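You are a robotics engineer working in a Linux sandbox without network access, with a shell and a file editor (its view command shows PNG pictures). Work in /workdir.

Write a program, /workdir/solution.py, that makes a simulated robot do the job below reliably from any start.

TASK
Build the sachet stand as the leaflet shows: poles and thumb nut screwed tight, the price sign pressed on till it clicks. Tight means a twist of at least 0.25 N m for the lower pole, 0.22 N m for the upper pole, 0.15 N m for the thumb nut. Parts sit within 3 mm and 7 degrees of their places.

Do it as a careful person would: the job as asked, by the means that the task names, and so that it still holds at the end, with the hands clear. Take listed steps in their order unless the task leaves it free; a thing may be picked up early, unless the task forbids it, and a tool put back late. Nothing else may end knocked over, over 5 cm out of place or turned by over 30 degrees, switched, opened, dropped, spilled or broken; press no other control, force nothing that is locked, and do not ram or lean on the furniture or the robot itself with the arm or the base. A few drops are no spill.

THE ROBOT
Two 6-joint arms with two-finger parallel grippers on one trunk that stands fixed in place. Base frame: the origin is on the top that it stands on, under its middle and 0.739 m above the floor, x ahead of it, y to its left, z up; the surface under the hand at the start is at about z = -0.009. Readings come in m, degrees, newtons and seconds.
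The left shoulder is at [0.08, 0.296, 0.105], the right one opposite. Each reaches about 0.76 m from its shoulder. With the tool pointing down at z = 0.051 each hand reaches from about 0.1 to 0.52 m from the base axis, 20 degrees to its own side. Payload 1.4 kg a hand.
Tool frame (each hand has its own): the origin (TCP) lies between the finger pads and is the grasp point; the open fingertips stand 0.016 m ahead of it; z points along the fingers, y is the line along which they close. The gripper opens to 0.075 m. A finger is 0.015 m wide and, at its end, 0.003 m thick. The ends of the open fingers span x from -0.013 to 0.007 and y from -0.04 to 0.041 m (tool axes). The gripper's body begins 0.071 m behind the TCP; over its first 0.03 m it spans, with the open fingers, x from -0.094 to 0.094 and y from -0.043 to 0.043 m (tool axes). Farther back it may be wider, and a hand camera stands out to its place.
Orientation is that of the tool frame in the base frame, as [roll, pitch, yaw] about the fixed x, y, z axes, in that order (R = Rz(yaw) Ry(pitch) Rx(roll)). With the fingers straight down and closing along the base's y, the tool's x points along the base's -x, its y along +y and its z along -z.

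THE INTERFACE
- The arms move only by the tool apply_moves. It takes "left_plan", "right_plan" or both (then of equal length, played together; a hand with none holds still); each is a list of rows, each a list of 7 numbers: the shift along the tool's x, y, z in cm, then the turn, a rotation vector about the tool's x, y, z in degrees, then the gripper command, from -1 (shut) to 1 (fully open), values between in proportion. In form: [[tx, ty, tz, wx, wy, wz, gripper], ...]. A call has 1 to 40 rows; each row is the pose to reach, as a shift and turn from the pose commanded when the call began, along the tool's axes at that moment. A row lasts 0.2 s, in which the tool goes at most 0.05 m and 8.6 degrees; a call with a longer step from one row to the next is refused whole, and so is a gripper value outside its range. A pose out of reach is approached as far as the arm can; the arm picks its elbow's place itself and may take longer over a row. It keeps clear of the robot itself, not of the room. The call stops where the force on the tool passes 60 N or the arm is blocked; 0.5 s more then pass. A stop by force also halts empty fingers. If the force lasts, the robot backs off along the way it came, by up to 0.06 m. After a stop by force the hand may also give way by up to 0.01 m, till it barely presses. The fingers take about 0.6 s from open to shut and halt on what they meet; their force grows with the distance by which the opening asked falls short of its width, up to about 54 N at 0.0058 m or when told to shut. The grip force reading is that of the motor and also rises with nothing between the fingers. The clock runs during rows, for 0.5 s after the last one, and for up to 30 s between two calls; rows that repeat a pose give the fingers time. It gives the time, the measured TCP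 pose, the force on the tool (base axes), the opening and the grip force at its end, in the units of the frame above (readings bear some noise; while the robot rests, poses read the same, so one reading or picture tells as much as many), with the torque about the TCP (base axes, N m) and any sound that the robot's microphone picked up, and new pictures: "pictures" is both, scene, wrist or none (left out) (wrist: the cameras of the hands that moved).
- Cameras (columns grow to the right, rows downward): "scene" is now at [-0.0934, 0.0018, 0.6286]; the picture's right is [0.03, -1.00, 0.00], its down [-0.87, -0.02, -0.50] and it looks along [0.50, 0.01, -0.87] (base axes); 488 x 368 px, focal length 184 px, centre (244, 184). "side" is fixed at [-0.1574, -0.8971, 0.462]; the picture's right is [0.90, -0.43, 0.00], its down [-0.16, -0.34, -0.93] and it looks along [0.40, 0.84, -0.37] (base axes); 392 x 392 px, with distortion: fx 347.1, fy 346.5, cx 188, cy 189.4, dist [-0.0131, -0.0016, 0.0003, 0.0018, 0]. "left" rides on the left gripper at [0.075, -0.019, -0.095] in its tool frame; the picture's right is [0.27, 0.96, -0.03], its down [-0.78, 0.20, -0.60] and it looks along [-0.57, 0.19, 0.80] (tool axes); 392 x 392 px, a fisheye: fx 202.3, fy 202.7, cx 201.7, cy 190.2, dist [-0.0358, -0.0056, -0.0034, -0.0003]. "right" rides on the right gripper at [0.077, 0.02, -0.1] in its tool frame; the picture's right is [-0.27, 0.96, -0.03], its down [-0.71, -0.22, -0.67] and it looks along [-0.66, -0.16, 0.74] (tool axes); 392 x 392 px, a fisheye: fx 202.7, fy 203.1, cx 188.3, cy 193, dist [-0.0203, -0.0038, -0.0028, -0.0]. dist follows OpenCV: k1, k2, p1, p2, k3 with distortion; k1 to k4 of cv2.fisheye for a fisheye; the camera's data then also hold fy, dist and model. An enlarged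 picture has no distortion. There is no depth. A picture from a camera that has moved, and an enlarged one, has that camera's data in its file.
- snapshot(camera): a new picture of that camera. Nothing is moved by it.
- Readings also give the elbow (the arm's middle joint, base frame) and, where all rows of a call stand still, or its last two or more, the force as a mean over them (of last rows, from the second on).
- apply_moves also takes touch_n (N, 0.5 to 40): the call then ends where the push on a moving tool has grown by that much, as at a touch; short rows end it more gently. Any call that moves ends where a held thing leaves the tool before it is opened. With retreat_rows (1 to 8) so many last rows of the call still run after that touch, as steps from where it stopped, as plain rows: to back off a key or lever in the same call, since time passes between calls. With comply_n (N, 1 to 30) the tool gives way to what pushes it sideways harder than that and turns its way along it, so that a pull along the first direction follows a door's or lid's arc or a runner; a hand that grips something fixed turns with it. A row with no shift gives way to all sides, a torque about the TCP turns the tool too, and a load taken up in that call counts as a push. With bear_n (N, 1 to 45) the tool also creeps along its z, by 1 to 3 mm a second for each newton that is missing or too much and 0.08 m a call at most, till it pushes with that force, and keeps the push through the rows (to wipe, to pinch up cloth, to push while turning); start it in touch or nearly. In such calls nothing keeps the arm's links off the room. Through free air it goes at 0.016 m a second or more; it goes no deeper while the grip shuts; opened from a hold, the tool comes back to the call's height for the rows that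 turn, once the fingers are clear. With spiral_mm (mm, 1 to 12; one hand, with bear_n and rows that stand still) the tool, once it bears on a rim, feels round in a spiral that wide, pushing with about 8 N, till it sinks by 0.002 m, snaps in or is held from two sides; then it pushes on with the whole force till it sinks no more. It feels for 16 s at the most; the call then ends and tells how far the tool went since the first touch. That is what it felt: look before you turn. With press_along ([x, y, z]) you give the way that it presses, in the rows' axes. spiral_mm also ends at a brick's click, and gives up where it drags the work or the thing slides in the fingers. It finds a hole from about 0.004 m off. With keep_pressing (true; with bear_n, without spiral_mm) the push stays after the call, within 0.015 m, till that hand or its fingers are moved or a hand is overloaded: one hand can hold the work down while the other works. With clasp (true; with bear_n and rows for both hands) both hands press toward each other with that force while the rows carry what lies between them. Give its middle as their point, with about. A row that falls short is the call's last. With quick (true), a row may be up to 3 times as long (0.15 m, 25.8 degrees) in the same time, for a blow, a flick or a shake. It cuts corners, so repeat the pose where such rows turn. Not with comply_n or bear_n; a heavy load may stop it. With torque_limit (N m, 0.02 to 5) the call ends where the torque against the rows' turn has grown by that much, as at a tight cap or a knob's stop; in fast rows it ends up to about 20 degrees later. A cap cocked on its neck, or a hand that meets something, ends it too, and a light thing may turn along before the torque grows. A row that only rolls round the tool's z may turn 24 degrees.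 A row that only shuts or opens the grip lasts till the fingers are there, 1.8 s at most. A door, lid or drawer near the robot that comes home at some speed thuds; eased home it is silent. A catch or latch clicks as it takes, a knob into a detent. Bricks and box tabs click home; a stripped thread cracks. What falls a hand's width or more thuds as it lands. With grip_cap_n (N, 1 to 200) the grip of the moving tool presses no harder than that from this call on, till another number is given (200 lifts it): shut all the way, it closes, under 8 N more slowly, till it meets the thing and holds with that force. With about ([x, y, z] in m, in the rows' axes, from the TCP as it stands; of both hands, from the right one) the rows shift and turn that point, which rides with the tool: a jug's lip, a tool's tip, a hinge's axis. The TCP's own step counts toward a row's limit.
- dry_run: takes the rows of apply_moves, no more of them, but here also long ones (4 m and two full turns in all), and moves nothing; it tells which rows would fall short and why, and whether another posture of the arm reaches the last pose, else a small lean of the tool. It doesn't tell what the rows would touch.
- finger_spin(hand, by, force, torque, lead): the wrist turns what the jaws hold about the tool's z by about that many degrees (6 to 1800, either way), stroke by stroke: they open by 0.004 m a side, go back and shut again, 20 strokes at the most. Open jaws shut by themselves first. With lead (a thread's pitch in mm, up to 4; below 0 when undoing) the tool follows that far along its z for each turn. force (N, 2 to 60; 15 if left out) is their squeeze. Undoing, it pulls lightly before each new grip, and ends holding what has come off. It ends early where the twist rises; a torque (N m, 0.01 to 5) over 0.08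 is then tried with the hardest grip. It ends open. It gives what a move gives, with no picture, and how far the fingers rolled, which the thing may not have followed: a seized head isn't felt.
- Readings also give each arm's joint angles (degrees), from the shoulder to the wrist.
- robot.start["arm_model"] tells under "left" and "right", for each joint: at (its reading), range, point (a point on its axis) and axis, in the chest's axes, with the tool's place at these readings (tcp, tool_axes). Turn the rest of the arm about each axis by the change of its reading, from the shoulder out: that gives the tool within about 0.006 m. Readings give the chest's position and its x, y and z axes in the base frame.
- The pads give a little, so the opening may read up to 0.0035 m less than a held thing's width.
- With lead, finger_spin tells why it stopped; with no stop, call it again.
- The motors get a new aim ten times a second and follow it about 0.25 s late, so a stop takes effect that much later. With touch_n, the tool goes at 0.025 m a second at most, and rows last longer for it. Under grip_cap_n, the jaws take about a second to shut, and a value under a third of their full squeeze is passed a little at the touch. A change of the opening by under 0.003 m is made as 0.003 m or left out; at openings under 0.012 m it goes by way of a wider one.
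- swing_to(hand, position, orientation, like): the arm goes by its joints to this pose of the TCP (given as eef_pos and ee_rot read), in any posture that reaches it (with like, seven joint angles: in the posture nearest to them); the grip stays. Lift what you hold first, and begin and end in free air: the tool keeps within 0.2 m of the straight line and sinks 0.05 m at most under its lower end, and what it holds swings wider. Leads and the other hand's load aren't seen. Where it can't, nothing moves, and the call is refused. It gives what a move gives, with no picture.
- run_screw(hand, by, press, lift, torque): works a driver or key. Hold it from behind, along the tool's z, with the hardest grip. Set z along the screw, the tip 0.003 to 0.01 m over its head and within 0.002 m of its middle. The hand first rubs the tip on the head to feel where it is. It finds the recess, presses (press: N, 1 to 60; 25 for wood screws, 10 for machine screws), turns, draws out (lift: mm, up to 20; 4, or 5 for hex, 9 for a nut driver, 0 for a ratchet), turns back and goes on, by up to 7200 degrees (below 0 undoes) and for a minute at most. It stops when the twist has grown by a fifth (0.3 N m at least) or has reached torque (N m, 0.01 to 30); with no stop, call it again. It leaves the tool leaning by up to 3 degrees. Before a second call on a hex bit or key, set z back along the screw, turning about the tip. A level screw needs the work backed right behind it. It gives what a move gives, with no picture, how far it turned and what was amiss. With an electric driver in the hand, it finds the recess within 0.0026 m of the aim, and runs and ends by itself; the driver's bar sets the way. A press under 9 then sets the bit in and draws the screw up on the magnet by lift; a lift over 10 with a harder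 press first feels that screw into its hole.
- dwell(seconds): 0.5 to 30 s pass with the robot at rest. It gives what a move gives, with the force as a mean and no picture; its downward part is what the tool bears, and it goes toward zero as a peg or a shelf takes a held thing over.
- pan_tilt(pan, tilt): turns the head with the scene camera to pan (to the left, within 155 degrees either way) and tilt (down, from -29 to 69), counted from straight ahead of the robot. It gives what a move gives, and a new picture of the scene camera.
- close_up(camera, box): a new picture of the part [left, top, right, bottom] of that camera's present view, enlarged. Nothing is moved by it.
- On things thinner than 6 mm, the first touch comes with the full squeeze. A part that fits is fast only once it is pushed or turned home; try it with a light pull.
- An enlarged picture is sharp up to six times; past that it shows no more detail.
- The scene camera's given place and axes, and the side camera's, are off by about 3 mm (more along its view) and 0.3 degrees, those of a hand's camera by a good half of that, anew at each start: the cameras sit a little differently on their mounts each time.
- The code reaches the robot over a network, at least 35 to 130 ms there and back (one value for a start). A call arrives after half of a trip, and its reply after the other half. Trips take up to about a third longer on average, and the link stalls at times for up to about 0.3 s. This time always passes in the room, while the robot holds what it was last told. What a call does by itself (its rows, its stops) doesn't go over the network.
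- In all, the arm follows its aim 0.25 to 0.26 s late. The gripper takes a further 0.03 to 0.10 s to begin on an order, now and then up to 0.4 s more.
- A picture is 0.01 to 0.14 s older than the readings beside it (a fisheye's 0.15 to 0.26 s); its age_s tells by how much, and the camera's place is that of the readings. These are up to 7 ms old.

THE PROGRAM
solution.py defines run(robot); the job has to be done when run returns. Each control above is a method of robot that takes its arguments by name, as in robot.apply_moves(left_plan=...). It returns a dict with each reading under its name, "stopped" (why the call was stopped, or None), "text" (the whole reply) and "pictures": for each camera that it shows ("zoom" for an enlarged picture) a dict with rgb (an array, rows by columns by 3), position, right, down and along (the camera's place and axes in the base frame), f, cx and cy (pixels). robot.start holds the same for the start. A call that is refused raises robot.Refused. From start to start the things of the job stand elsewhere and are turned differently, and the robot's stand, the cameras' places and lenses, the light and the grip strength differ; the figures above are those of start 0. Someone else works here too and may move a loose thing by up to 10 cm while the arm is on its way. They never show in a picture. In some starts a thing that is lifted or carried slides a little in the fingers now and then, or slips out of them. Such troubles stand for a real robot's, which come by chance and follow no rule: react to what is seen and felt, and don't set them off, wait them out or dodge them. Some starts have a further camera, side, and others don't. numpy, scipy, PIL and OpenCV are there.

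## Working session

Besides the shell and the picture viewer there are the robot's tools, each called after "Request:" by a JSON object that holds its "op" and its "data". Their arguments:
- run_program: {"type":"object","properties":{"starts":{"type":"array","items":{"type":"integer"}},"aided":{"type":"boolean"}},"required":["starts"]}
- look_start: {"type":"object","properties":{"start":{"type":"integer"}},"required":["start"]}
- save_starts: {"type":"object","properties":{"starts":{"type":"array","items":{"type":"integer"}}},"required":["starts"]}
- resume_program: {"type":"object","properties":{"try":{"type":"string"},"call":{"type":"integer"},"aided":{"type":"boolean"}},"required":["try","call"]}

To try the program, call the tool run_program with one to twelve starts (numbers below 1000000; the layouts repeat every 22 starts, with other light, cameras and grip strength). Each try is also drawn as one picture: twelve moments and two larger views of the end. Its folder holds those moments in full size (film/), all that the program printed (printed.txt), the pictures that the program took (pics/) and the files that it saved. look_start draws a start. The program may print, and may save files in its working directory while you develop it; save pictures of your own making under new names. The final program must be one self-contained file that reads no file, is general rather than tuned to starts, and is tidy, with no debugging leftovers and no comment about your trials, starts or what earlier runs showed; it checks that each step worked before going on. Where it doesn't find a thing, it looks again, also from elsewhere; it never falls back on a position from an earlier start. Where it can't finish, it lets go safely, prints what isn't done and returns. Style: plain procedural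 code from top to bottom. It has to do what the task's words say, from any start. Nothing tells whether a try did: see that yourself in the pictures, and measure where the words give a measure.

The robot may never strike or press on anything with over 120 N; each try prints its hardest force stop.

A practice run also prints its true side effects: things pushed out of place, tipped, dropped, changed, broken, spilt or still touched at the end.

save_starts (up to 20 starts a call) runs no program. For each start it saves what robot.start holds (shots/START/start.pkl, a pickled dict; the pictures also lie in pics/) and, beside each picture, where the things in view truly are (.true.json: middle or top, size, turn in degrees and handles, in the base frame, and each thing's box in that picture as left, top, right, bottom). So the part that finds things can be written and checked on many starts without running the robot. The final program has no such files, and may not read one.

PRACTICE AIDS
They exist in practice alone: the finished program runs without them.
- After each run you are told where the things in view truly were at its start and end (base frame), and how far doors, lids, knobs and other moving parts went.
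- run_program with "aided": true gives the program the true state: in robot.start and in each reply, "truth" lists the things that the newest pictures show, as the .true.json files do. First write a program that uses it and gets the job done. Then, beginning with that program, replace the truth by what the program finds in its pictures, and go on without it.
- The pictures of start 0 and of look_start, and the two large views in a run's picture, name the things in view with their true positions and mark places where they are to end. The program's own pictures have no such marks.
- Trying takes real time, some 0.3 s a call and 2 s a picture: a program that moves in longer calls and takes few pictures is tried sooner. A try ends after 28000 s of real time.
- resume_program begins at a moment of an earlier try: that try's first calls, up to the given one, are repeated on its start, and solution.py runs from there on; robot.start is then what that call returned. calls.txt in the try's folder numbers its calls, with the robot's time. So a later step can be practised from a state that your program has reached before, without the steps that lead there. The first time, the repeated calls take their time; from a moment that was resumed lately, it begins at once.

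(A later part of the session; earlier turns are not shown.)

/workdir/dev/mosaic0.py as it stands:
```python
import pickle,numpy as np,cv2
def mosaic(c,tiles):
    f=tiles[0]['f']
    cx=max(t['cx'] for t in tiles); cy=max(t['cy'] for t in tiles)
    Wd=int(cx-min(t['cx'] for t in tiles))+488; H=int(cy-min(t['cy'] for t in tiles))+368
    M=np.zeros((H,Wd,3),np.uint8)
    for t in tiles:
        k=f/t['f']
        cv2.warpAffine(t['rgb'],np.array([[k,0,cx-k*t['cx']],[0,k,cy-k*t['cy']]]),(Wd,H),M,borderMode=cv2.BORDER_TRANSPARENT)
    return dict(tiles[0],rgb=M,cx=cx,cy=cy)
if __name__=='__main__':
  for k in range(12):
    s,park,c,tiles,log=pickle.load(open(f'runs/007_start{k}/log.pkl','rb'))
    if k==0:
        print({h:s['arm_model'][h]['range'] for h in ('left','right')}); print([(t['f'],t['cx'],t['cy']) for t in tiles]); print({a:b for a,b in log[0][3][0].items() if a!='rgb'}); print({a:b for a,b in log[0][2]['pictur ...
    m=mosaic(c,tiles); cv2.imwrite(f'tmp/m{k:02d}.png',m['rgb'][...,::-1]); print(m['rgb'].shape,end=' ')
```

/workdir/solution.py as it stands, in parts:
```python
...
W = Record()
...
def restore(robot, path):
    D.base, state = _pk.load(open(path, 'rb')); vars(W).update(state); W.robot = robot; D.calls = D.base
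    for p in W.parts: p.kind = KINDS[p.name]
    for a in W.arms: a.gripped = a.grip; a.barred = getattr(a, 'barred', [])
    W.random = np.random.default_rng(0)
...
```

```bash
cd /workdir && cat src/h_steps.py
```

```text
# ---------------------------------------------------------------- joining

TIP, SHOULDER, PITCH = 232.7, 210.6, 1.25
STACK = {
    "collar": Record(edges=(42, 32), seat=18, grasps=[low_pinch(0, 0, tilt, 10, 2.5) for tilt in (10, 20, 30)]),
    "lower pole": Record(edges=(42,), thread=38, seat=32, torque=0.25, grasps=[pinch(0, 58, 0, 10, 3)]),
    "upper pole": Record(edges=(116,), thread=112, seat=106, torque=0.22, grasps=[pinch(0, 57, 0, 35, 5)]),
    "hub": Record(edges=(TIP, SHOULDER), seat=180, grasps=[low_pinch(0, 0, 42, 9, 5)]),
    "cover": Record(edges=(TIP, SHOULDER), seat=202, grasps=[low_pinch(1, 0, 40, 12, 1)]),
    "nut": Record(edges=(TIP,), thread=220, seat=SHOULDER, torque=0.15, grasps=[low_pinch(1, 0, 40, 12, 3)]),
    "sign": Record(edges=(TIP,), seat=222.7, grasps=[low_pinch(0, 0, 41, 6, 6)]),
}
STIFFNESS = np.array([1.4, 1.4, 1.4, 0.175, 0.175, 0.175])  # N m per degree
MOUNTED = spread((0.3, 0.3, 0.5), (0.5, 0.5, 4))
HOVER = 0.02


def on_axis(height):
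    """The foot's frame, raised to a height of the drawings."""
    return where(named("foot")) @ up(height * MM * size())


def height_of(part):
    return relation(part, named("foot"))[0][2, 3] / (MM * size())


def stand():
    """The foot and all that is on it, from the bottom up."""
    built = [part for part in W.parts if part.parent is named("foot") or part.parent is named("hub")]
    return [named("foot")] + sorted(built, key=height_of)


def outward(arm):
    """The direction from the arm's base to the stand, in degrees about the foot's axis."""
    return heading((on_axis(0) - arm.base.pose)[:, 3]) - heading(on_axis(0)[:, 0])


def sight_stand(cameras, drift=0.3):
    """Measure the top of the stand, which may have drifted by so many mm. False if it isn't there."""
    loosen(named("foot"), spread((drift, drift, 0), 0))
    tops = [part for part in stand() if part.name != "hook"][-2:]
    answers = [look(camera, part, draws=4) for camera in cameras for part in tops]
    return True in answers or False not in answers


def find_stand():
    """Make sure of the stand's place from afar."""
    if sight_stand([W.scene], 1) or sight_stand([W.scene], 6):
        return True
    for arm in W.arms:
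        travel(arm, lookout(arm, 0), 1)
    if sight_stand([W.scene], 6):
        return True
    parts = stand()
    for part in parts:
        part.found = False
    search(parts[0], 1)
    for part in parts:
        part.found = parts[0].found
    return parts[0].found and sight_stand([W.scene], 3)


def hover(arm, part, goal):
    """Bring the held part to just over the pose that goal() gives, correcting by sight."""
    if not go_to(arm, up(HOVER) @ goal() @ inverse(part.pose)):
        return False
    for lift in (0.01, 0.003):
        if not check_grip(arm, part) or slid(part) or not sight_stand((arm.camera, W.scene)):
            return False
        look(W.scene, part)
        glide(arm, up(lift) @ goal() @ inverse(part.pose), 0.003, rest=2)
    return check_grip(arm, part)


def spiral(radius, rows=38, loops=3):
    """Small shifts that wind out to the radius and come back to the middle."""
    along = np.linspace(0, 1, rows)
    out, angle = radius * np.interp(along, [0, 0.1, 0.85, 1], [0, 0.4, 1, 0]), 2 * np.pi * (loops * along + W.random.uniform())
    return np.array([shift(x, y, 0) for x, y in zip(out * np.cos(angle), out * np.sin(angle))])


def look_anew(arm, part, tool):
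    """Lift the held part off what it has caught on, to this tool pose, and measure both again."""
    glide(arm, tool, 0.002, rest=2)
    if not check_grip(arm, part):
        return False
    look(W.scene, part)
    return sight_stand((arm.camera, W.scene), 1)


def pass_edge(arm, part, spin, edge):
    """Lower the held part over an edge of the stud, feeling round for the hole where it catches."""
    def tool(height):
        return on_axis(edge + height) @ spin @ inverse(part.pose)

    for attempt in range(8):
        if attempt % 2:
            trace(arm, spiral((2.5 + attempt / 2) * MM) @ tool(-4), free=False)
        elif attempt and not look_anew(arm, part, tool(3)):
            return False
        glide(arm, tool(-5.5), 0.002, free=False)
        dbg('EDGE', part.name, edge, attempt, rel(part, named('foot')), height_of(part))
        if height_of(part) < edge - 2.5:
            return holds(arm, part) or lose(part)
    return False


def rate_turns(arm, tool, angles, opening, lift=0.0):
    """Scores for a tool pose, given in the foot's frame, turned about the stand's axis by each of the angles."""
    tools = on_axis(0) @ turn("z", angles) @ tool
    return rate(arm, tools, stand(), opening, up(lift) @ tools)


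def stroke(arm, tool, opening, lift=0.0):
    """The longest run of such turns that the arm can make, clockwise."""
    angles = outward(arm) - heading(-tool[:, 0]) + np.arange(100, -101, -5)
    able = dict(zip(angles, rate_turns(arm, tool, angles, opening, lift) > 0))
    return np.array(max((list(run) for ok, run in itertools.groupby(angles, able.get) if ok), key=len, default=[]))


def thread_on(arm, part, choose):
    """Fetch a part and get it over the stud, turned by the angle that choose() gives. Returns that turn, or None."""
    job = STACK[part.name]
    if not fetch(arm, part, all_round(job.grasps)) or not find_stand():
        return None
    angles = stroke(arm, up(job.edges[0] * MM * size()) @ inverse(part.pose), span(part), HOVER)
    if not len(angles):
        put_away(arm)
        return None
    spin = turn("z", choose(angles))
    if hover(arm, part, lambda: on_axis(job.edges[0]) @ spin):
        if all(pass_edge(arm, part, spin, edge) for edge in job.edges):
            return spin
        glide(arm, up((job.edges[0] + 20 - height_of(part)) * MM) @ where(arm), 0.003, rest=2)
    if not part.found and norm((where(part) - on_axis(0))[:2, 3]) < 0.008:
        look_on_stud(arm, part)
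    return None


def look_on_stud(arm, part):
    """See whether a part that has left the fingers over the stud has come to ride on it."""
    job, spin = STACK[part.name], turn("z", heading(relation(part, named("foot"))[0][:, 0]))
    work_fingers(arm, span(part))
    withdraw(arm)
    for height in getattr(job, "thread", job.seat), job.edges[-1]:
        reset(part, named("foot"), up(height * MM * size()) @ spin, MOUNTED)
        part.found, part.play = True, MOUNTED
        if look(arm.camera, part, draws=6) and look(W.scene, part) is not False:
            return True
    return lose(part)


def middle_of(angles):
    return angles.mean()


def mount(arm, part, height):
    """Let go of a part that now rides on the stud."""
    spin = turn("z", heading(relation(part, named("foot"))[0][:, 0]))
    let_go(arm, part)
    reset(part, named("foot"), up(height * MM * size()) @ spin, MOUNTED)
    part.play = MOUNTED


def withdraw(arm):
    glide(arm, where(arm) @ shift(0, 0, -0.04), rest=2)


def is_seated(arm, part):
    """Look at a mounted part, and tell whether it is down on its seat."""
    loosen(named("foot"), spread((0.7, 0.7, 0), 0))
    loosen(part, spread((0, 0, 1), 0))
    seen = sight_stand((arm.camera, W.scene)) or find_stand()
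    dbg('HEIGHT', part.name, seen, height_of(part) - STACK[part.name].seat)
    return seen and height_of(part) < STACK[part.name].seat + 2.5


def slip_on(arm, name):
    """Put the collar, the hub or the cover on."""
    part, seat = named(name), STACK[name].seat
    if part.parent is not named("foot"):
        spin = thread_on(arm, part, middle_of)
        if spin is None:
            return False
        for _ in range(12):
            height = height_of(part)
            if height < seat + 1.5:
                break
            tool = on_axis(max(height - 12, seat - 3)) @ spin @ inverse(part.pose)
            glide(arm, tool, 0.002, free=False)
            if height_of(part) > max(height - 2, seat + 1.5):
                trace(arm, spiral(2 * MM, 14, 1) @ tool, free=False)
        dbg('SEAT', height_of(part) - seat)
        if name == "hub":
            swivel(arm, wrapped(slot_place(arm) - heading(relation(part, named("foot"))[0][:, 0]), 60))
        mount(arm, part, seat if height_of(part) < seat + 3 else height_of(part))
        withdraw(arm)
    if is_seated(arm, part):
        return True
    attach(part, W.table, MOUNTED)
    return False


def swivel(arm, angle):
    """Turn the tool about the stand's axis."""
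    tool = up(1 * MM) @ inverse(on_axis(0)) @ where(arm)
    return trace(arm, on_axis(0) @ turn("z", np.linspace(0, angle, int(abs(angle) / 4) + 2)) @ tool, free=False)


def twist(arm):
    """The torque that the tool feels about the stand's axis, against a clockwise turn."""
    lever = (where(arm) - on_axis(0))[:3, 3]
    return W.reply[arm.name + "_ft_torque"][2] + np.cross(lever, W.reply[arm.name + "_contact_force"])[2]


def bear(arm, tool, force):
    """Aim the motors so that the tool, held at this true pose, presses straight down the stand's axis with the force."""
    q = joints_for(arm.base.pose, tool)
    axes, pivots = joint_axes(link_poses(arm.base.pose, q))
    lead = -force * np.cross(axes, on_axis(0)[:3, 3] - pivots)[:, 2] / STIFFNESS
    aim = np.clip(read_joints(arm, q) + lead, *JOINT_RANGE)
    return send(arm, link_poses(arm.nominal, np.linspace(joints_for(arm.nominal, arm.aim), aim, 3)[[1, 2, 2, 2]])[5])


def tighten(arm, torque):
    """With the hardest grip, turn on by single degrees till the twist is well over the torque. Returns the twist reached."""
    work_fingers(arm, 0, grip_cap_n=200)
    tool, twists = inverse(on_axis(0)) @ where(arm), []
    while len(twists) < 18 and sum(value > torque + 0.17 for value in twists) < 2 and max(twists, default=0) < torque + 0.25:
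        bear(arm, on_axis(0) @ turn("z", -1 - len(twists)) @ tool, 8)
        twists.append(twist(arm))
    dbg('TIGHT', np.array(twists), W.reply[arm.name + "_contact_force"])
    bear(arm, where(arm), 0)
    return max(twists)


def screw_on(arm, name):
    """Put a pole or the nut on its thread, run it down with a light grip that slips once it sits, and tighten it."""
    part, job = named(name), STACK[name]
    if part.parent is not named("foot"):
        spin = thread_on(arm, part, lambda angles: angles[len(angles) // 8])
        if spin is None:
            return False
        glide(arm, on_axis(job.thread - 4) @ spin @ inverse(part.pose), 0.002, free=False)
        dbg('THREAD', height_of(part) - job.thread)
        tool = up((height_of(part) - 3) * MM * size()) @ spin @ inverse(part.pose)
        angles = stroke(arm, tool, span(part))
        angles = angles - 360 * np.round(angles[:1] / 360)
        trace(arm, on_axis(0) @ turn("z", np.r_[0, angles[angles < 0]]) @ tool, free=False)
        mount(arm, part, job.thread - 0.4)
    for count in range(70):
        tool = up(height_of(part) * MM * size()) @ job.grasps[0]
        angles = stroke(arm, tool, span(part))
        if len(angles) < 6:
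            return False
        sits = count > 0 and twist(arm) > 0.18 or height_of(part) < job.seat - 0.8
        now = angles.mean() + wrapped(heading(-relation(arm, named("foot"))[0][:, 0]) - angles.mean())
        set_opening(arm, span(part))
        trace(arm, on_axis(0) @ turn("z", np.linspace(now, angles[0], int(abs(angles[0] - now) / 7) + 2)) @ tool, rest=2)
        if sits or count % 3 == 0:
            loosen(part, spread((0, 0, 0.4), (0, 0, 10)))
            if not sight_stand([arm.camera], 0.5) or height_of(part) > job.thread + 8:
                return False
        if sits and height_of(part) < job.seat + 2.5 and tighten(arm, job.torque) > job.torque + 0.1:
            let_go(arm, part)
            withdraw(arm)
            return is_seated(arm, part)
        set_opening(arm, 0)
        trace(arm, on_axis(0) @ turn("z", angles) @ tool, free=False, grip_cap_n=17 if name == "nut" else 22)
        dbg('TWIST', count, round(twist(arm), 2), 'h', round(height_of(part) - job.seat, 1), len(angles))
        if arm.opening < width_of(part) / 2:
            work_fingers(arm, span(part), grip_cap_n=200)
            withdraw(arm)
            return lose(part)
        swept = angles[0] - angles[-1]
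        part.pose = up(-PITCH * MM * swept / 360) @ turn("z", -swept) @ part.pose
    return False


def press_on(arm, name):
    """Put the sign on the stud and press harder and harder till it clicks."""
    part, seat = named(name), STACK[name].seat
    spin = thread_on(arm, part, middle_of)
    if spin is None:
        return False
    glide(arm, on_axis(seat) @ spin @ inverse(part.pose), 0.002, free=False)
    for force in range(5, 50, 5):
        if "click" in W.reply["text"]:
            break
        bear(arm, on_axis(seat + 1) @ spin @ inverse(part.pose), force)
        dbg('PRESS', force, rel(part, named('foot')), height_of(part)); tell('sign')
    clicked = "click" in W.reply["text"]
    bear(arm, on_axis(seat) @ spin @ inverse(part.pose), 0)
    mount(arm, part, seat)
    withdraw(arm)
    return is_seated(arm, part) and clicked


# ---------------------------------------------------------------- the hooks

HOOK_GRASP = low_pinch(23, 180, 36, 8, 3)
FLOOR, RIM = 4, 22


def pocket(slot, height):
    """A hook's pose in the hub's frame: in the slot at this angle, with its underside at this height."""
    return turn("z", slot) @ shift(19.55 * MM * size(), 0, height * MM * size())


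def hook_tool():
    """The tool, in the foot's frame, that holds a hook over a slot along the foot's x."""
    return up(STACK["hub"].seat * MM * size()) @ pocket(0, RIM) @ leaning(1) @ HOOK_GRASP


def slot_place(arm):
    """The angle about the foot's axis where a slot is filled, so that the hook can then bring the next slot there."""
    angles = stroke(arm, hook_tool(), 0.026, HOVER)
    return max(angles.mean() - 30, min(angles[-1] + 15, angles.mean())) if len(angles) else outward(arm) + 180


def free_slots():
    taken = [heading(part.pose[:, 0]) for part in W.parts if part.parent is named("hub")]
    return np.array([slot for slot in range(0, 360, 60) if all(abs(wrapped(slot - other)) > 30 for other in taken)])


def hub_angle():
    return heading(named("hub").pose[:, 0])


def leaning(share):
    """The tilt that lets one corner of a hook's head dip into its pocket first."""
    return turn("y", -8 * share) @ turn("x", -6 * share)


def rate_slots(arm):
    return rate_turns(arm, hook_tool(), hub_angle() + free_slots(), 0.026, HOVER)


def sink_hook(arm, hook, slot):
    """Work the held hook's head into the pocket under it and down to the floor."""
    hub = named("hub")

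    def tool(height, share=0.0):
        return where(hub) @ pocket(slot, height) @ leaning(share) @ inverse(hook.pose)

    def depth():
        return relation(hook, hub)[0][2, 3] / (MM * size())

    state = lambda: gap(np.eye(4), inverse(where(hub) @ pocket(slot, RIM)) @ where(hook)) / spread(1, 1)
    for attempt in range(6):
        glide(arm, tool(RIM - 3.5, 1), 0.002, free=False); dbg('HOOK down', state())
        trace(arm, spiral((2.5 + attempt / 3) * MM) @ tool(RIM - 3.5, 1), rest=2, free=False)
        loosen(hub, MOUNTED)
        if not check_grip(arm, hook):
            return False
        for camera in (arm.camera, W.scene):
            look(camera, hub, draws=4)
        dbg('HOOK wiggled', state())
        if depth() < RIM - 0.8:
            trace(arm, spiral(1.5 * MM, 24, 2) @ np.array([tool(RIM - 6 + 2 * share, share) for share in np.linspace(1, 0, 24)]), free=False)
            dbg('HOOK level', state())
            stuck = 0
            while depth() > FLOOR + 1.2 and stuck < 3:
                before = depth()
                trace(arm, spiral((1 + stuck) * MM, 12, 1) @ tool(max(before - 7, FLOOR - 4)), free=False)
                stuck += depth() > before - 1
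                dbg('HOOK deeper', state())
            if check_grip(arm, hook) and depth() < FLOOR + 2.5:
                return True
        loosen(hub, MOUNTED)
        if not holds(arm, hook) or not look_anew(arm, hook, tool(RIM + 5, depth() > RIM - 2)) or slid(hook):
            break
    glide(arm, up(0.02) @ where(arm), rest=2)
    return False


def bring_slot(arm):
    """With the hub in its grasp, the hand turns the nearest free slot to where it is filled, or as near as it can."""
    hub, reach = named("hub"), stroke(arm, relation(arm, named("foot"))[0], 0.026)
    if len(free_slots()) and len(reach):
        reach = reach - 360 * np.round(reach.mean() / 360)
        wanted = wrapped(slot_place(arm) - hub_angle() - free_slots())
        angle = np.clip(wanted[np.argmin(np.abs(wanted - reach.mean()))], reach[-1], reach[0])
        swivel(arm, angle)
        hub.pose = hub.pose @ turn("z", angle)
    loosen(hub, MOUNTED)


def turn_hub(arm):
    """Turn the hub by one of its hooks, or by its rim if it has none."""
    hub = named("hub")
    holds_ = [(part, HOOK_GRASP) for part in W.parts if part.parent is hub] or [(hub, grasp) for grasp in all_round(STACK["hub"].grasps)]
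    tools = np.array([where(part) @ grasp for part, grasp in holds_])
    part, grasp = holds_[rate(arm, tools, stand(), span(holds_[0][0])).argmax()]
    set_opening(arm, span(part))
    if go_to(arm, where(part) @ grasp @ shift(0, 0, -0.04)) and sight_stand([arm.camera]):
        glide(arm, where(part) @ grasp, 0.005)
        work_fingers(arm, 0)
        bring_slot(arm)
        let_go(arm, part)
        withdraw(arm)
        sight_stand((arm.camera, W.scene))


def urgency(hook):
    """A held hook goes in first, and then the one that is hardest to get at, since each hook on the hub takes room."""
    if is_arm(hook.parent) or not hook.found:
        return 9 if hook.found else -9
    ease = max(rate_grasps(arm, hook, where(hook), grasps_of(hook)).max() for arm in W.arms)
    return 6 - ease if ease > 1 else ease


def hang(arm, count):
    """Drop hooks into the hub's slots till it has so many."""
    hub = named("hub")
    if len(free_slots()) <= 6 - count:
        return True
    for _ in range(4):
        if rate_slots(arm).max() < 0 and put_away(arm):
            turn_hub(arm)
    loose = [part for part in W.parts if part.name == "hook" and part.parent is not hub]
    hook = max(loose, key=urgency)
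    if not fetch(arm, hook, HOOK_GRASP[None]) or not find_stand() or rate_slots(arm).max() < 0:
        return False
    off = np.abs(wrapped(hub_angle() + free_slots() - slot_place(arm)))
    slot = free_slots()[np.argmin(off + 360 * (rate_slots(arm) < 0))]
    if not hover(arm, hook, lambda: where(hub) @ pocket(slot, RIM + 1.3) @ leaning(1)) or not sink_hook(arm, hook, slot):
        return False
    reset(hook, hub, pocket(slot, FLOOR), spread((0.3, 0.3, 1), (1, 2, 1)))
    hook.play = spread(0.5, 2)
    bring_slot(arm)
    let_go(arm, hook)
    withdraw(arm)
    sight_stand((arm.camera, W.scene))
    if not any([look(camera, hook, draws=4) for camera in (arm.camera, W.scene)]):
        return lose(hook)
    dbg('HOOK end', gap(np.eye(4), inverse(pocket(slot, FLOOR)) @ hook.pose) / spread(1, 1))
    return True


# ---------------------------------------------------------------- the job

STEPS = [(slip_on, "collar"), (screw_on, "lower pole"), (screw_on, "upper pole"), (slip_on, "hub"),
         *[(hang, count) for count in range(1, 7)], (slip_on, "cover"), (screw_on, "nut"), (press_on, "sign")]


def attempt(step, what):
    """One try at a step, by the arm that is nearer to the stand."""
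    for arm in W.arms:
        arm.barred = []
    try:
        done = step(min(W.arms, key=lambda arm: norm((on_axis(0) - arm.base.pose)[:2, 3])), what)
    except W.robot.Refused as refusal:
        print("The robot refused a call:", refusal)
        return False
    dbg('STEP', what, done)
    return done


def finish():
    """Put down what the hands still hold, and take them clear."""
    for arm in W.arms:
        try:
            if put_away(arm):
                park(arm)
        except W.robot.Refused as refusal:
            print("The robot refused a call:", refusal)


def run(robot):
    begin(robot)
    survey()
    left = list(STEPS)
    while left and named("foot").found and any(attempt(*left[0]) for _ in range(6)):
        left.pop(0)
    finish()
    for step, what in left:
        print("Not done:", f"hook {what}" if step is hang else what)
    if not left:
        print("The sachet stand is built.")
```

```bash
cd /workdir && ./dv 019_start7 905 962 . 250
```

```text
[905] fit scene nut sup .52 sh .40 sur 2 mm [-.2 -.1 .1] deg [-.6 1.5 3.1]
[906] fit scene sign sup .74 sh .40 sur 7 mm [-.1 -.5 -.5] deg [3.2 1.5 -.6]
[907] mv l 6} t 1478.7 [.3589,.1797,.2682] F [1.6,-.3,1.5] M [.02,.05,.03] w .0448 53.3
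[908] fit left sign sup .49 sh .69 sur 3 mm [-.1 -.1 1.6] deg [-.1 .1 .1]
[909] fit left cover sup .60 sh .69 sur 2 mm [-.4 .4 -.7] deg [.4 -1.4 0.]
[910] fit left nut sup .49 sh .45 sur 5 mm [0. -.2 .8] deg [1.4 -3. 0.]
[911] fit scene cover sup .79 sh .67 sur 2 mm [-0. .1 0.] deg [.2 1. 2.4]
[912] fit scene nut sup .45 sh .30 sur 1 mm [-.2 -.1 -.2] deg [-.3 0. 1.3]
[913] fit scene sign sup .70 sh .34 sur 8 mm [0. -.4 -.2] deg [3.5 1.5 -1.]
[914] mv l 5} t 1480.9 [.3594,.1805,.2605] F [.7,-1.1,1.6] M [.0,.02,.06] w .0448 53.4
[915] fit left sign sup .48 sh .69 sur 2 mm [-0. -0. 1.1] deg [.1 .1 0.]
[916] mv l 6} t 1482.8 [.3594,.1804,.2529] F [.7,-.3,1.7] M [.06,.03,.01] w .0448 52.8
[916] EDGE sign 232.7 0 [.5 .4 238. -.1 -0. -50.4] 228.62566552112233
[917] mv l 5} t 1484.4 [.3594,.18,.2481] F [1.3,.1,2.5] M [.0,.03,.02] w .0448 52.5
[918] mv l 4} t 1485.8 [.3587,.1801,.2468] F [.3,.7,3.6] M [.03,-.01,-.06] w .0448 53.1
[918] PRESS 5 [0. .5 231.8 -.1 -.3 -50.3] 222.63793054990242
[919] TRUTH price sign [.358,.176,.243] yaw 69.0 tilt 4 [.225,.262]
[920] mv l 4} t 1487.2 [.3582,.1803,.245] F [1.0,-.1,9.1] M [-.08,-.03,-.02] w .0448 52.8
[920] PRESS 10 [-.6 .7 230.1 .4 -.4 -50.4] 221.0490323543607
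[921] TRUTH price sign [.358,.176,.242] yaw 70.0 tilt 4 [.223,.261]
[922] mv l 4} t 1488.6 [.3568,.1814,.2425] F [2.1,.4,13.5] M [-.05,.26,-.07] w .0448 53.3 heard: snap
[922] PRESS 15 [-2.2 1.8 227.6 1. -.7 -50.3] 218.67928672026895
[923] TRUTH price sign [.358,.176,.241] yaw 70.0 tilt 3 [.223,.26]
[924] mv l 4} t 1490.0 [.357,.1809,.2373] F [3.9,-.2,18.5] M [-.17,.31,-.06] w .0448 52.8
[924] PRESS 20 [-2.3 1.6 222.4 2. -1.1 -50.4] 213.64016434868788
[925] TRUTH price sign [.358,.176,.241] yaw 70.0 tilt 3 [.223,.26]
[926] mv l 4} t 1491.5 [.3562,.1815,.2363] F [3.8,.2,20.5] M [-.22,.42,-.09] w .0448 52.9
[926] PRESS 25 [-3.3 2.1 221.4 2.3 -1.2 -50.3] 212.6397202153276
[927] TRUTH price sign [.358,.176,.241] yaw 70.0 tilt 3 [.223,.26]
[928] mv l 4} t 1492.9 [.3559,.1819,.2356] F [3.9,-.4,26.7] M [-.18,.33,-.05] w .0448 53.2
[928] PRESS 30 [-3.7 2.4 220.6 2.5 -1.2 -50.3] 211.93737807639755
[929] TRUTH price sign [.358,.176,.241] yaw 70.0 tilt 3 [.223,.26]
[930] mv l 4} t 1494.3 [.3551,.1811,.2348] F [5.4,-.8,30.2] M [-.3,.17,-.13] w .0448 53.4
[930] PRESS 35 [-4.5 1.9 219.7 2.7 -1.3 -50.3] 211.0907890601131
[931] TRUTH price sign [.358,.176,.241] yaw 70.0 tilt 3 [.223,.26]
[932] mv l 4} t 1495.7 [.3583,.1804,.2441] F [1.9,1.7,3.9] M [-.26,.4,-.06] w .0448 52.8 stops so far: 1 stopped in row 4 (left hand): the arm was blocked; the commanded pose is now the measured one
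[932] PRESS 40 [-1.1 .6 228.9 1.4 -.5 -49.9] 219.86978696668555
[933] TRUTH price sign [.358,.176,.241] yaw 70.0 tilt 2 [.223,.259]
[934] mv l 10} t 1498.2 [.3584,.1806,.2429] F [2.4,-.4,1.3] M [-.24,.15,-.02] w .0448 52.6 stops so far: 2 stopped in row 10 (left hand): the arm was blocked; the commanded pose is now the measured one
[934] PRESS 45 [-1.2 .7 227.7 1.8 -.6 -49.8] 218.73906464770857
[935] TRUTH price sign [.358,.176,.241] yaw 70.0 tilt 1 [.223,.259]
[936] mv l 4} t 1499.6 [.3595,.1801,.2456] F [2.6,.3,6.7] M [-.11,.68,.05] w .0448 53.1 stops so far: 2
[937] mv l 2} t 1500.6 [.3595,.1799,.2455] F [1.3,.1,2.8] M [-.23,.42,.01] w .0448 53.0 stops so far: 2
[938] mv l 2} t 1501.7 [.3592,.1794,.245] F [-.4,.2,1.3] M [-.02,-.04,.02] w .0499 .1 stops so far: 2
[939] mv l 2} t 1502.9 [.3592,.1795,.245] F [-.2,-.3,1.3] M [-.02,.01,-.03] w .0637 .0 stops so far: 2
[940] mv l 7} t 1504.9 [.3313,.1932,.2649] F [-.2,-.9,-1.2] M [-.03,-.07,.06] w .0637 .1 stops so far: 2
[941] fit left sign sup .56 sh 1.00 sur 1 mm [.4 -0. -.7] deg [-.2 1.8 -.4]
[942] fit scene sign sup .87 sh .41 sur 2 mm [-.5 -1. 1.7] deg [.6 3.2 6.4]
[942] HEIGHT sign True .1971953658807024
[942] STEP sign False
[942] PLAN sign 5.0 left -.75 False
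[943] mv l 6} t 1506.9 [.3597,.1817,.2869] F [-1.5,1.4,-1.4] M [-.05,.0,-.06] w .0637 .1 stops so far: 2
[944] fit left sign sup .56 sh 1.00 sur 2 mm [-0. .3 -.2] deg [-.7 1. -.1]
[945] mv l 5} t 1508.5 [.3587,.1812,.2594] F [2.6,1.3,2.1] M [-.01,.06,.0] w .0637 .0 stops so far: 2
[946] fit left sign sup .48 sh 1.00 sur 1 mm [.3 .2 -.2] deg [-0. .1 0.]
[947] mv l 4} t 1510.0 [.3579,.1811,.2401] F [1.9,-1.0,1.6] M [.03,.06,-.01] w .0637 .0 stops so far: 2
[948] mv l 2} t 1511.0 [.3597,.1812,.2443] F [.2,-1.0,-.7] M [.0,.0,.02] w .0637 .0 stops so far: 2
[949] mv l 2} t 1512.0 [.3602,.1806,.2465] F [.3,-.1,-1.2] M [-.03,.0,.03] w .0637 .1 stops so far: 2
[950] mv l 2} t 1513.1 [.3606,.1809,.2467] F [.0,.8,.3] M [-.18,.05,-.01] w .0448 53.0 stops so far: 2
[951] mv l 7} t 1515.1 [.3599,.1814,.2483] F [1.1,.7,-9.1] M [-.4,-.54,.11] w .0448 52.8 stops so far: 2
[952] fit left sign sup .57 sh .70 sur 19 mm [0. 0. .7] deg [-5.6 .1 -.7]
[953] fit scene cover sup .82 sh .55 sur 4 mm [-1. .7 -.1] deg [.4 -2.6 -3.3]
[954] mv l 5} t 1516.9 [.3608,.1813,.2488] F [-.9,.6,-8.1] M [-.2,-.55,-.06] w .0448 53.0 stops so far: 2
[955] fit left sign sup .57 sh .70 sur 24 mm [-.2 .3 1.2] deg [-5.6 -0. -.9]
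[955] STEP sign False
[956] fit left sign sup .57 sh .70 sur 0 mm [-.2 -0. .2] deg [-.1 .6 -.5]
[957] fit left sign sup .57 sh .70 sur 0 mm [-.1 -0. .1] deg [-.1 .6 -.4]
[958] mv l 20} t 1521.8 [.3675,-.1379,.0963] F [8.0,1.0,10.3] M [1.81,-1.11,-2.03] w .0493 53.0 stops so far: 2
[959] TRUTH price sign [.372,-.131,.089] yaw -1.0 tilt 84 [.058,.119]
[959] SEARCH sign
[960] mv l 28} t 1528.1 [.3682,.219,.3272] F [2.0,-1.5,2.2] M [.05,.05,.01] w .0454 53.1 heard: pop stops so far: 2
[961] mv r 6} t 1529.9 [.3986,-.2944,.3395] F [-1.1,.7,-2.7] M [.0,.03,-.07] w .0256 .1 stops so far: 2
```

```bash
cd /workdir && grep -h -o "heard: [a-z ,]*" runs/*/dbg.txt | sed 's/ stops so far//' | sort | uniq -c; grep -n "heard" runs/019*/dbg.txt | cut -c1-60,200-330 | head -30; ls runs/019_start7 | grep -v fit_ | head -50
```

```text
      1 heard: pop
      1 heard: snap
      1 heard: thud, thud
runs/019_start7/dbg.txt:1315:[922]    apply_moves {'left_pla
runs/019_start7/dbg.txt:1365:[960]    apply_moves {'left_pla
runs/019_start7/dbg.txt:1389:[970]    apply_moves {'left_plarow 9 (left hand): the held thing left the tool; the commanded pose is now the measured one
calls.txt
ck_0058.pkl
ck_0093.pkl
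ck_0226.pkl
ck_0317.pkl
ck_0355.pkl
ck_0428.pkl
ck_0514.pkl
ck_0584.pkl
ck_0628.pkl
ck_0704.pkl
ck_0767.pkl
ck_0804.pkl
ck_0889.pkl
ck_0942.pkl
ck_0955.pkl
ck_1035.pkl
ck_1108.pkl
ck_1181.pkl
dbg.txt
events.pkl
film
film.png
pics
printed.txt
scan_0011.pkl
scan_0969.pkl
scan_0979.pkl
scan_0987.pkl
scan_0995.pkl
scan_1003.pkl
scan_1011.pkl
scan_1019.pkl
scan_1027.pkl
scan_1035.pkl
scan_1044.pkl
scan_1052.pkl
scan_1060.pkl
scan_1068.pkl
scan_1076.pkl
scan_1084.pkl
scan_1092.pkl
scan_1100.pkl
scan_1108.pkl
scan_1117.pkl
scan_1125.pkl
scan_1133.pkl
scan_1141.pkl
scan_1149.pkl
scan_1157.pkl
```

```bash
cd /workdir && ./dv 019_start3 54 82 . 200
```

```text
[54] fit right cover sup .81 sh 1.00 sur 2 mm [-.7 -.1 .1] deg [-.2 -.7 .2]
[55] fit right hub sup .67 sh 1.00 sur 1 mm [-.6 .3 .2] deg [-0. -.1 -.1]
[56] fit right hook sup .83 sh 1.00 sur 3 mm [-.4 -.2 .5] deg [-.1 -.4 -.2]
[57] mv r 22} t 95.5 [.253,-.3387,.3027] F [.4,.1,-2.0] M [-.02,-.07,.0] w .075 .1
[57] WALL .7762307931915223 [.49 .51] 81.09999999999998
[57] LEAFLET 1.0000000149011612 [.53 .01] -11.700000000000014
[57] LEAFLET .44320466484391574 [.42 -.76] -.5000000000000249
[58] CMP foot [-32.5 -66.1 12.4] yaw 0/-103 tilt 0
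[58] CMP collar [7.8 1.1 -4.3] yaw -7/61 tilt 0
[58] CMP lower pole [14.9 14.4 -3.9] yaw 73/-124 tilt 90
[58] CMP upper pole [9.4 .2 -3.] yaw -16/-145 tilt 0
[58] CMP hub [9.4 2.3 -4.3] yaw -14/-74 tilt 0
[58] CMP hook [9.2 3.8 -4.] yaw -41/-41 tilt 0
[58] CMP cover [7.6 1.5 -4.3] yaw -16/179 tilt 0
[58] CMP nut [8.1 2.3 -4.3] yaw 9/-174 tilt 0
[58] CMP sign [7.9 3.6 -3.9] yaw -8/84 tilt 0
[58] CMP hook [10.2 5.7 -4.1] yaw -112/-112 tilt 0
[58] CMP hook [6.5 2.4 -4.1] yaw -37/-37 tilt 0
[58] CMP hook [10. 3.4 -4.] yaw -171/-171 tilt 0
[58] CMP hook [7.6 -.2 -4.1] yaw 79/78 tilt 0
[58] CMP hook [7.3 4.4 -4.] yaw 76/76 tilt 0
[58] size .9985617779616184 table -.005294211415328232
[58] PLAN collar 5.0 left -.94 False
[59] fit scene collar sup .86 sh 1.00 sur 1 mm [-.1 .1 -.1] deg [0. -.1 -.2]
[60] fit scene upper pole sup .75 sh 1.00 sur 0 mm [0. .1 1.3] deg [-.3 4.1 7.2]
[61] mv l 22} t 102.2 [.3045,-.1311,.0636] F [-2.8,3.2,-.7] M [.01,.0,.05] w .06 .1
[62] fit left collar sup .80 sh 1.00 sur 4 mm [.2 .7 -2.8] deg [.1 -1.3 .6]
[63] mv l 6} t 104.0 [.3075,-.1304,.0353] F [1.8,-4.6,.6] M [.04,.0,.04] w .06 .0
[64] fit left collar sup .73 sh 1.00 sur 11 mm [1.9 .6 -1.] deg [-.1 -0. 0.]
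[65] mv l 5} t 105.8 [.3088,-.1295,.0175] F [2.2,-4.3,.5] M [.03,-.02,.01] w .06 .1
[66] mv l 2} t 106.7 [.3094,-.129,.0184] F [2.2,-4.1,.5] M [.04,.03,.04] w .06 .2
[67] mv l 2} t 107.7 [.3098,-.1292,.0185] F [2.5,-4.3,-.4] M [.03,.02,.0] w .06 .1
[68] mv l 2} t 109.4 [.3099,-.1291,.0185] F [1.6,-3.3,.0] M [.02,.07,.01] w .0402 56.7
[69] mv l 7} t 111.3 [.3096,-.1273,.0537] F [.0,.0,-2.2] M [-.02,-.03,.01] w .0402 57.1
[70] fit left collar sup .76 sh .78 sur 1 mm [-.6 -.8 -.7] deg [.2 -1.8 .9]
[71] mv l 9} t 113.8 [.33,.0485,.0793] F [.8,-2.3,2.1] M [.0,.02,-.02] w .0402 57.2
[72] fit left collar sup .69 sh .78 sur 0 mm [0. .1 -.4] deg [-.2 -1.4 .7]
[73] fit left foot sup .14 sh 1.00 sur 26 mm [7.7 -2.6 -2.5] deg [.2 -.3 .3]
[74] fit scene foot None
[74] STEP collar False
[75] fit left collar sup .70 sh .78 sur 0 mm [0. 0. -.3] deg [-0. -1.3 .8]
[76] fit scene foot None
[77] mv l 4} t 115.6 [.329,.0479,.0767] F [-.4,-.5,.5] M [.01,.02,-.03] w .0402 57.3
[78] fit left collar sup .70 sh .78 sur 0 mm [-0. 0. -.1] deg [0. -.1 -.1]
[79] fit left foot sup .13 sh 1.00 sur 19 mm [7.6 -2.8 -2.2] deg [-.4 12.7 -7.]
[80] fit scene foot None
[80] STEP collar False
[81] fit left collar sup .70 sh .78 sur 0 mm [0. 0. -.2] deg [-.1 -1.1 .7]
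[82] fit scene foot None
```

```bash
cd /workdir && ./dv 019_start9 11 11 'OPTION (lower|upper|foot)' 200; ./dv 019_start9 55 60 'CMP' 200;  ./dv 019_start9 88 175 . 200 | grep -v MARK
```

```text
[11] OPTION upper pole .84 [.33 -.15 0.] 12 1.0 True
[11] OPTION lower pole .53 [.32 -.14 .01] -20 .0 True
[11] OPTION foot .41 [.34 -.04 0.] 0 1.0 True
[88] mv r 7} t 127.9 [.1078,-.1804,.0507] F [.0,.0,-1.8] M [.01,-.06,.03] w .0381 50.1
[89] fit right collar sup .68 sh .75 sur 1 mm [.1 .8 .9] deg [-3. .5 2.]
[90] mv r 39} t 136.6 [.3499,-.2315,.0427] F [2.6,-.3,-.6] M [-.04,.02,-.01] w .0375 46.5
[91] fit right collar sup .69 sh .74 sur 26 mm [-.2 -2.3 3.] deg [1.6 -.4 -.1]
[92] fit scene collar sup .74 sh .70 sur 1 mm [-.5 .7 .3] deg [.5 -.3 -0.]
[93] mv r 4} t 138.2 [.3509,-.2298,.0205] F [-1.2,.3,.9] M [.01,.03,.03] w .0375 47.0
[94] mv r 4} t 139.6 [.351,-.2297,.018] F [-.5,-.6,3.7] M [-.07,.0,.03] w .0375 46.7
[95] mv r 2} t 140.6 [.3512,-.2298,.0186] F [-.4,-.3,.4] M [-.02,-.06,.0] w .0375 46.4
[96] mv r 2} t 141.8 [.3512,-.2297,.0188] F [.7,.3,.3] M [.0,.0,-.01] w .0435 .1
[97] mv r 2} t 142.8 [.3512,-.2297,.0188] F [.3,-.3,1.1] M [.02,.02,.05] w .0576 .0
[98] mv r 9} t 145.2 [.351,-.2294,.0684] F [.3,-.4,-1.0] M [.0,-.03,-.05] w .0576 .2
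[99] fit right collar sup .77 sh 1.00 sur 4 mm [-1.1 -.7 -2.] deg [-.1 -.4 2.2]
[99] PLAN collar 5.0 right -.98 False
[100] fit scene collar sup .79 sh 1.00 sur 2 mm [.9 -.8 2.2] deg [.4 -2.2 -3.2]
[101] mv r 21} t 150.3 [.3503,-.2231,.0669] F [2.6,.7,.1] M [.03,.04,-.01] w .0576 .1
[102] fit right collar sup .69 sh 1.00 sur 1 mm [-.5 .5 -.2] deg [-.1 -.3 .1]
[103] mv r 6} t 152.2 [.3507,-.2257,.0334] F [.4,-.1,1.2] M [.0,.04,-.01] w .0576 .0
[104] fit right collar sup .63 sh 1.00 sur 3 mm [-.4 .2 -.1] deg [.1 3.8 -3.7]
[105] mv r 5} t 154.0 [.3504,-.2259,.0149] F [.1,-.5,.9] M [.04,.05,-.02] w .0576 .1
[106] mv r 2} t 155.7 [.3512,-.2258,.0146] F [-.1,.5,4.0] M [.05,.03,-.04] w .039 49.9
[107] mv r 7} t 157.7 [.3498,-.2264,.0494] F [-.6,.8,-1.5] M [.04,-.06,-.02] w .039 50.5
[108] fit right collar sup .70 sh .80 sur 0 mm [.3 0. -.2] deg [.3 1.5 -1.2]
[109] fit scene foot sup .51 sh 1.00 sur 5 mm [-.2 -.3 .4] deg [-.3 -7.8 -13.1]
[110] mv r 18} t 162.2 [.3366,-.034,.0769] F [2.5,2.4,.0] M [.0,.03,.01] w .039 50.1
[111] fit right collar sup .68 sh .80 sur 0 mm [.1 -0. -.5] deg [.5 -.1 -0.]
[112] fit right foot sup .48 sh .72 sur 4 mm [-2.4 -.1 .2] deg [.3 7. -7.]
[113] fit scene foot sup .41 sh .69 sur 2 mm [-.6 .8 .7] deg [.3 -6.6 -11.1]
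[114] fit scene collar sup .83 sh .39 sur 5 mm [-.1 1.1 .7] deg [-1.5 1. -.7]
[115] mv r 6} t 164.6 [.3369,-.0352,.0666] F [1.9,1.9,-.5] M [-.02,.0,.0] w .039 49.8
[116] fit right collar sup .68 sh .80 sur 0 mm [0. 0. .1] deg [-.3 1.3 -1.1]
[117] fit scene collar sup .87 sh .37 sur 3 mm [-.1 .5 .5] deg [-.5 .6 -.3]
[118] mv r 5} t 166.4 [.3369,-.0351,.0605] F [-.1,.3,1.0] M [-.06,-.01,.03] w .039 50.1
[119] fit right collar sup .67 sh .80 sur 0 mm [0. 0. .1] deg [-.2 1.2 -1.]
[120] mv r 6} t 168.3 [.3365,-.0366,.0485] F [-.7,.1,.3] M [-.04,-.03,.01] w .039 49.4
[120] EDGE collar 42 0 [-1.2 -.7 31.4 .1 .2 -61.7] 33.14630242933056
[121] mv r 5} t 169.9 [.3375,-.0356,.0423] F [-.5,-.5,1.3] M [-.03,-.01,.0] w .039 49.8
[121] EDGE collar 32 0 [-.1 .4 25.2 -.2 -.1 -61.7] 26.560495751767874
[122] mv r 7} t 171.9 [.3374,-.0359,.033] F [-.7,-.3,3.0] M [-.07,.04,.02] w .039 50.3
[122] SEAT -1.2245039856384352
[123] mv r 2} t 172.9 [.3374,-.0357,.0334] F [-.9,.3,.6] M [.01,.07,-.01] w .039 50.1
[124] mv r 2} t 174.1 [.3374,-.0356,.0335] F [-.1,.4,.1] M [.0,.01,.0] w .0438 .1
[125] mv r 2} t 175.3 [.3374,-.0356,.0335] F [.3,.3,-1.2] M [.03,-.01,-.02] w .0579 .1
[126] mv r 8} t 177.5 [.3326,-.0414,.0745] F [.7,.2,-2.2] M [.02,-.03,.01] w .0579 .1
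[127] fit right foot sup .55 sh 1.00 sur 1 mm [.1 .4 -.3] deg [-.6 -10.5 9.5]
[128] fit right collar sup .77 sh .94 sur 3 mm [-.2 -.2 .9] deg [-.4 9.4 -8.6]
[129] fit scene foot sup .34 sh .55 sur 2 mm [-.8 -.7 .6] deg [-0. .9 2.4]
[130] fit scene collar sup .87 sh .67 sur 3 mm [.6 0. -.3] deg [.3 0. -.2]
[130] HEIGHT collar True -.11827478737792418
[130] STEP collar True
[130] PLAN lower pole 3.6 right -.5 [.4 -.17 -0. 1.]
[134] fit scene hub sup .73 sh 1.00 sur 352 mm [-5.6 4.8 -2.] deg [.1 .3 .1]
[135] mv r 20} t 183.2 [.3563,-.1632,.0632] F [-.1,-.7,.8] M [-.03,.0,.05] w .042 .2
[136] fit right lower pole sup .19 sh .58 sur 191 mm [2. 2.9 .9] deg [-3. -1.2 12.3]
[137] TRUTH lower pole [.298,.24,.006] yaw -172.0 tilt 90 [-.006,.018]
[137] SEARCH lower pole
[138] mv l 5} t 185.1 [.3885,.2087,.3463] F [-1.1,.6,-3.4] M [-.01,.03,-.05] w .075 .1
[139] mv r 18} t 189.3 [.3873,-.303,.3415] F [-.1,-.4,-.2] M [.01,.02,.01] w .042 .0
[147] fit scene lower pole sup .59 sh 1.00 sur 19 mm [-2.2 -3.5 6.3] deg [-.3 -0. -.8]
[147] fit scene lower pole sup .47 sh 1.00 sur 8 mm [-3.3 -1.6 .5] deg [.2 -.3 -.5]
[147] fit scene lower pole sup .47 sh .89 sur 4 mm [-.7 -1.3 1.6] deg [0. -0. .2]
[147] fit scene lower pole sup .67 sh .97 sur 41 mm [2.9 -3. 7.5] deg [-.4 1.2 1.3]
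[147] fit scene lower pole sup .45 sh 1.00 sur 74 mm [13.7 -10. 5.5] deg [-0. -1. -1.8]
[147] fit scene lower pole sup .68 sh .94 sur 42 mm [4.2 -.6 -4.3] deg [-.2 .3 1.3]
[147] fit scene lower pole sup .93 sh .56 sur 0 mm [-0. .1 -.1] deg [-.1 .4 .5]
[147] fit scene lower pole sup .71 sh .63 sur 1 mm [-.8 .2 -0.] deg [-0. -0. -0.]
[147] fit scene lower pole sup .46 sh .36 sur 3 mm [3.2 -3.2 -1.2] deg [-.3 -2.3 -4.3]
[147] fit scene lower pole sup .71 sh .63 sur 1 mm [0. -.1 .1] deg [-0. 0. 0.]
[147] OPTION lower pole .62 [.31 -.14 .01] -18 .0 True
[147] PLAN lower pole 3.5 right -.5 [.41 -.23 -0. 1.]
[148] mv l 4} t 196.4 [.2821,.2511,.3209] F [.2,-.8,1.7] M [-.05,-.03,.03] w .075 .0
[152] fit scene hub sup .75 sh 1.00 sur 0 mm [-.2 .1 -.1] deg [-.1 0. -0.]
[153] mv r 20} t 201.4 [.3554,-.1606,.0649] F [1.0,.0,1.8] M [-.06,-.07,.02] w .042 .2
[154] fit right lower pole sup .21 sh .66 sur 72 mm [-2.6 3.2 -.4] deg [-1.4 -.3 6.7]
[155] TRUTH lower pole [.298,.24,.006] yaw -172.0 tilt 90 [-.006,.018]
[155] SEARCH lower pole
[156] mv l 5} t 203.2 [.3932,.2089,.3531] F [-2.1,.3,-2.6] M [-.02,-.01,-.03] w .075 .2
[157] mv r 17} t 207.2 [.3839,-.3007,.3371] F [-.6,.3,-.9] M [.03,.06,.01] w .042 .1
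[165] fit scene lower pole sup .57 sh 1.00 sur 21 mm [-2.4 -3.3 6.1] deg [-.3 .2 -.5]
[165] fit scene lower pole sup .49 sh 1.00 sur 8 mm [-3.1 -1.6 .5] deg [.2 -.3 -.5]
[165] fit scene lower pole sup .60 sh .70 sur 0 mm [2.2 1.1 4.] deg [-.4 1. .8]
[165] fit scene lower pole sup .68 sh .92 sur 45 mm [-5.3 .1 5.3] deg [-.4 .6 .4]
[165] fit scene lower pole sup .93 sh .56 sur 0 mm [-0. .1 -.1] deg [-.1 -.1 -.3]
[165] fit scene lower pole sup .48 sh .86 sur 0 mm [.4 0. -2.5] deg [-.3 -.5 -1.3]
[165] fit scene lower pole sup .66 sh .94 sur 46 mm [2.8 -.1 .4] deg [-0. 1. 1.7]
[165] fit scene lower pole sup .44 sh .40 sur 5 mm [8.5 1.3 1.8] deg [-.3 -1.1 -3.]
[165] fit scene lower pole sup .71 sh .63 sur 1 mm [-1.1 -0. .1] deg [-0. .3 .5]
[165] fit scene lower pole sup .71 sh .63 sur 0 mm [0. -.1 0.] deg [-0. 0. 0.]
[165] OPTION lower pole .62 [.31 -.14 .01] -18 .0 True
[165] PLAN lower pole 3.5 right -.5 [.4 -.28 -0. 1.]
[166] mv l 4} t 213.9 [.2791,.2541,.3191] F [.1,-.7,1.8] M [-.01,-.08,.0] w .075 .0
[169] fit scene hub sup .75 sh 1.00 sur 0 mm [.1 0. .5] deg [.1 .2 -0.]
[170] mv r 19} t 218.6 [.3578,-.1619,.0668] F [1.4,-.6,.6] M [-.04,-.07,.03] w .042 .0
[171] fit right lower pole sup .21 sh .82 sur 27 mm [-5.1 -1.8 -2.4] deg [.9 0. -2.9]
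[172] TRUTH lower pole [.298,.24,.006] yaw -172.0 tilt 90 [-.006,.018]
[172] SEARCH lower pole
[173] mv l 5} t 220.4 [.3892,.211,.3483] F [-1.5,.5,-3.5] M [-.04,-.01,.04] w .075 .0
[174] mv r 17} t 224.4 [.3864,-.3005,.3394] F [.0,-.2,-.3] M [.04,.05,-.01] w .042 .1
```

```bash
cd /workdir && cat dev/lib.py dev/tf.py; python - <<'E'
import pickle,cv2,numpy as np
exec(open('solution.py').read())
restore(None,'runs/019_start9/scan_0011.pkl')
im=W.view.rgb
print(im.shape)
cv2.imwrite('tmp/a.png',(255*(im/255.)**0.7).astype(np.uint8)[...,::-1])
E
```

```text
import glob,pickle,sys,os
import numpy as np, cv2
def load(upto='z'):
    G={}
    for f in sorted(glob.glob('/workdir/src/?_*.py')):
        if os.path.basename(f)[0]<=upto: exec(compile(open(f).read(),f,'exec'),G)
    return G
NAMES={'stand foot':'foot','collar':'collar','slotted hub':'hub','hook arm':'hook','hub cover':'cover','lower pole':'lower pole','upper pole':'upper pole','thumb nut':'nut','price sign':'sign'}
def true_scale(truth):
    N={'stand foot':[140,140,42],'hook arm':[74],'slotted hub':[58],'upper pole':[25,25,126.7],'lower pole':[25,25,84]}
    a=b=0
    for t in truth:
        for n,s in zip(N.get(t['name'],[]),t['size']): a+=n*s*1000;b+=n*n
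    return a/b
def draw(view,fits,k=1.0,label=''):
    im=cv2.resize(np.clip(view.rgb*1.3,0,255).astype(np.uint8),None,fx=k,fy=k,interpolation=cv2.INTER_CUBIC)
    for fit in fits:
        if fit is None: continue
        for u,w in zip(fit.edges.pixels,fit.weight):
            cv2.circle(im,tuple(np.round(((u+.5)*k-.5)*16).astype(int)),14,(255,255,255) if w>0.3 else (255,0,255),-1,cv2.LINE_AA,4)
    cv2.putText(im,label,(2,12),0,0.42,(255,255,0),1,cv2.LINE_AA)
    return im
def sheet(ims,cols,out='/workdir/tmp/a.png'):
    h=max(i.shape[0] for i in ims);w=max(i.shape[1] for i in ims)
    M=np.zeros((h*((len(ims)+cols-1)//cols),w*cols,3),np.uint8)
    for k,i in enumerate(ims): M[k//cols*h:k//cols*h+i.shape[0],k%cols*w:k%cols*w+i.shape[1]]=i
    cv2.imwrite(out,M[...,::-1])
def enh(rgb,k=1.0,p=(0.5,90)):
    g=np.log(rgb.astype(np.float32).mean(2)+10); lo,hi=np.percentile(g,p); g=np.clip((g-lo)/(hi-lo),0,1)*255
    return cv2.cvtColor(cv2.resize(g.astype(np.uint8),None,fx=k,fy=k,interpolation=cv2.INTER_CUBIC),cv2.COLOR_GRAY2RGB)
import sys,time; sys.path.insert(0,'dev')
from lib import *
from mosaic0 import mosaic
G=load(); globals().update(G); np.set_printoptions(precision=3,suppress=True,linewidth=170)
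LOG=[]; G['dbg']=lambda *a: LOG.append(a)
ims=[]
for k in map(int,sys.argv[1:]):
    s,park_,c,tiles,log=pickle.load(open(f'runs/007_start{k}/log.pkl','rb')); LOG.clear()
    begin(Record(start=s)); 
    for a in W.arms: note_joints(a,joints_for(a.nominal,read_pose(park_,a.name))); a.opening=park_[a.name+'_grip_width']
    W.head.pose=lens_pose(tiles[0]); view=developed(W.scene,mosaic(c,tiles)); t0=time.time()
    map_room(view); t1=time.time(); rest=scan(view,table_spots()); t2=time.time(); map_clutter(view)
    print(k,'t %.1f %.1f %.1f'%(t1-t0,t2-t1,time.time()-t2),'size %.3f'%size(),[(l[0][0],round(float(l[1]),2)) for l in LOG[:3]],'missing',[p.name for p in W.parts if not p.found], 'clutter',len(W.clutter))
    T=park_.get('truth') or c.get('truth') or s['truth']
    for p in W.parts:
        if p.found:
            m=place_of(p,where(p)); t=min([t for t in T if NAMES.get(t['name'])==p.name],key=lambda t:norm(m-t['centre']),default=None)
            if t is None or norm((m-t['centre'])[:2])>.012 or (t['tilt']>45)!=(where(p)[2,2]<.5) or p.name=='hook' and abs(wrapped(heading(where(p)[:,0])-t['yaw']))>6: print('   BAD',p.name,m,round(where(p)[2,2],1),round(heading(where(p)[:,0])),t and (t['centre'],t['yaw'],t['tilt']))
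    out=''
    for n in KINDS:
        o=[l for l in LOG if l[0]=='OPTION' and l[1]==n]; acc=[l for l in o if l[-1]]
        far=[l[2] for l in o if all(norm(l[3]-a[3])>.085 for a in acc)]
        out+='%s %s/%s '%(n[:3],min([l[2] for l in acc],default='-'),max([l[2] for l in o if not l[-1]],default='-'))
    print('   ',out.replace('0.','.'), ' '.join('%s:%.2f'%(l[1][:3],l[4]) for l in LOG if l[0]=='MARK' and l[1] in ('hub','collar') and l[5]>.6 and l[4]))
    im=np.nan_to_num(from_above(view)).clip(0,255).astype(np.uint8)
    for T_,b,g in things(()):
        P=carry(inverse(where(W.table))@T_,b.corners*g); P=P[P[:,2]<.03]
        if len(P): cv2.polylines(im,[cv2.convexHull(((P[:,1::-1]-PLAN[0,0,1::-1])/CELL).astype(np.int32))],True,(255,0,255))
    ims.append(im[::-1,::-1])
sheet(ims[:6],2)
(713, 1854, 3)
```

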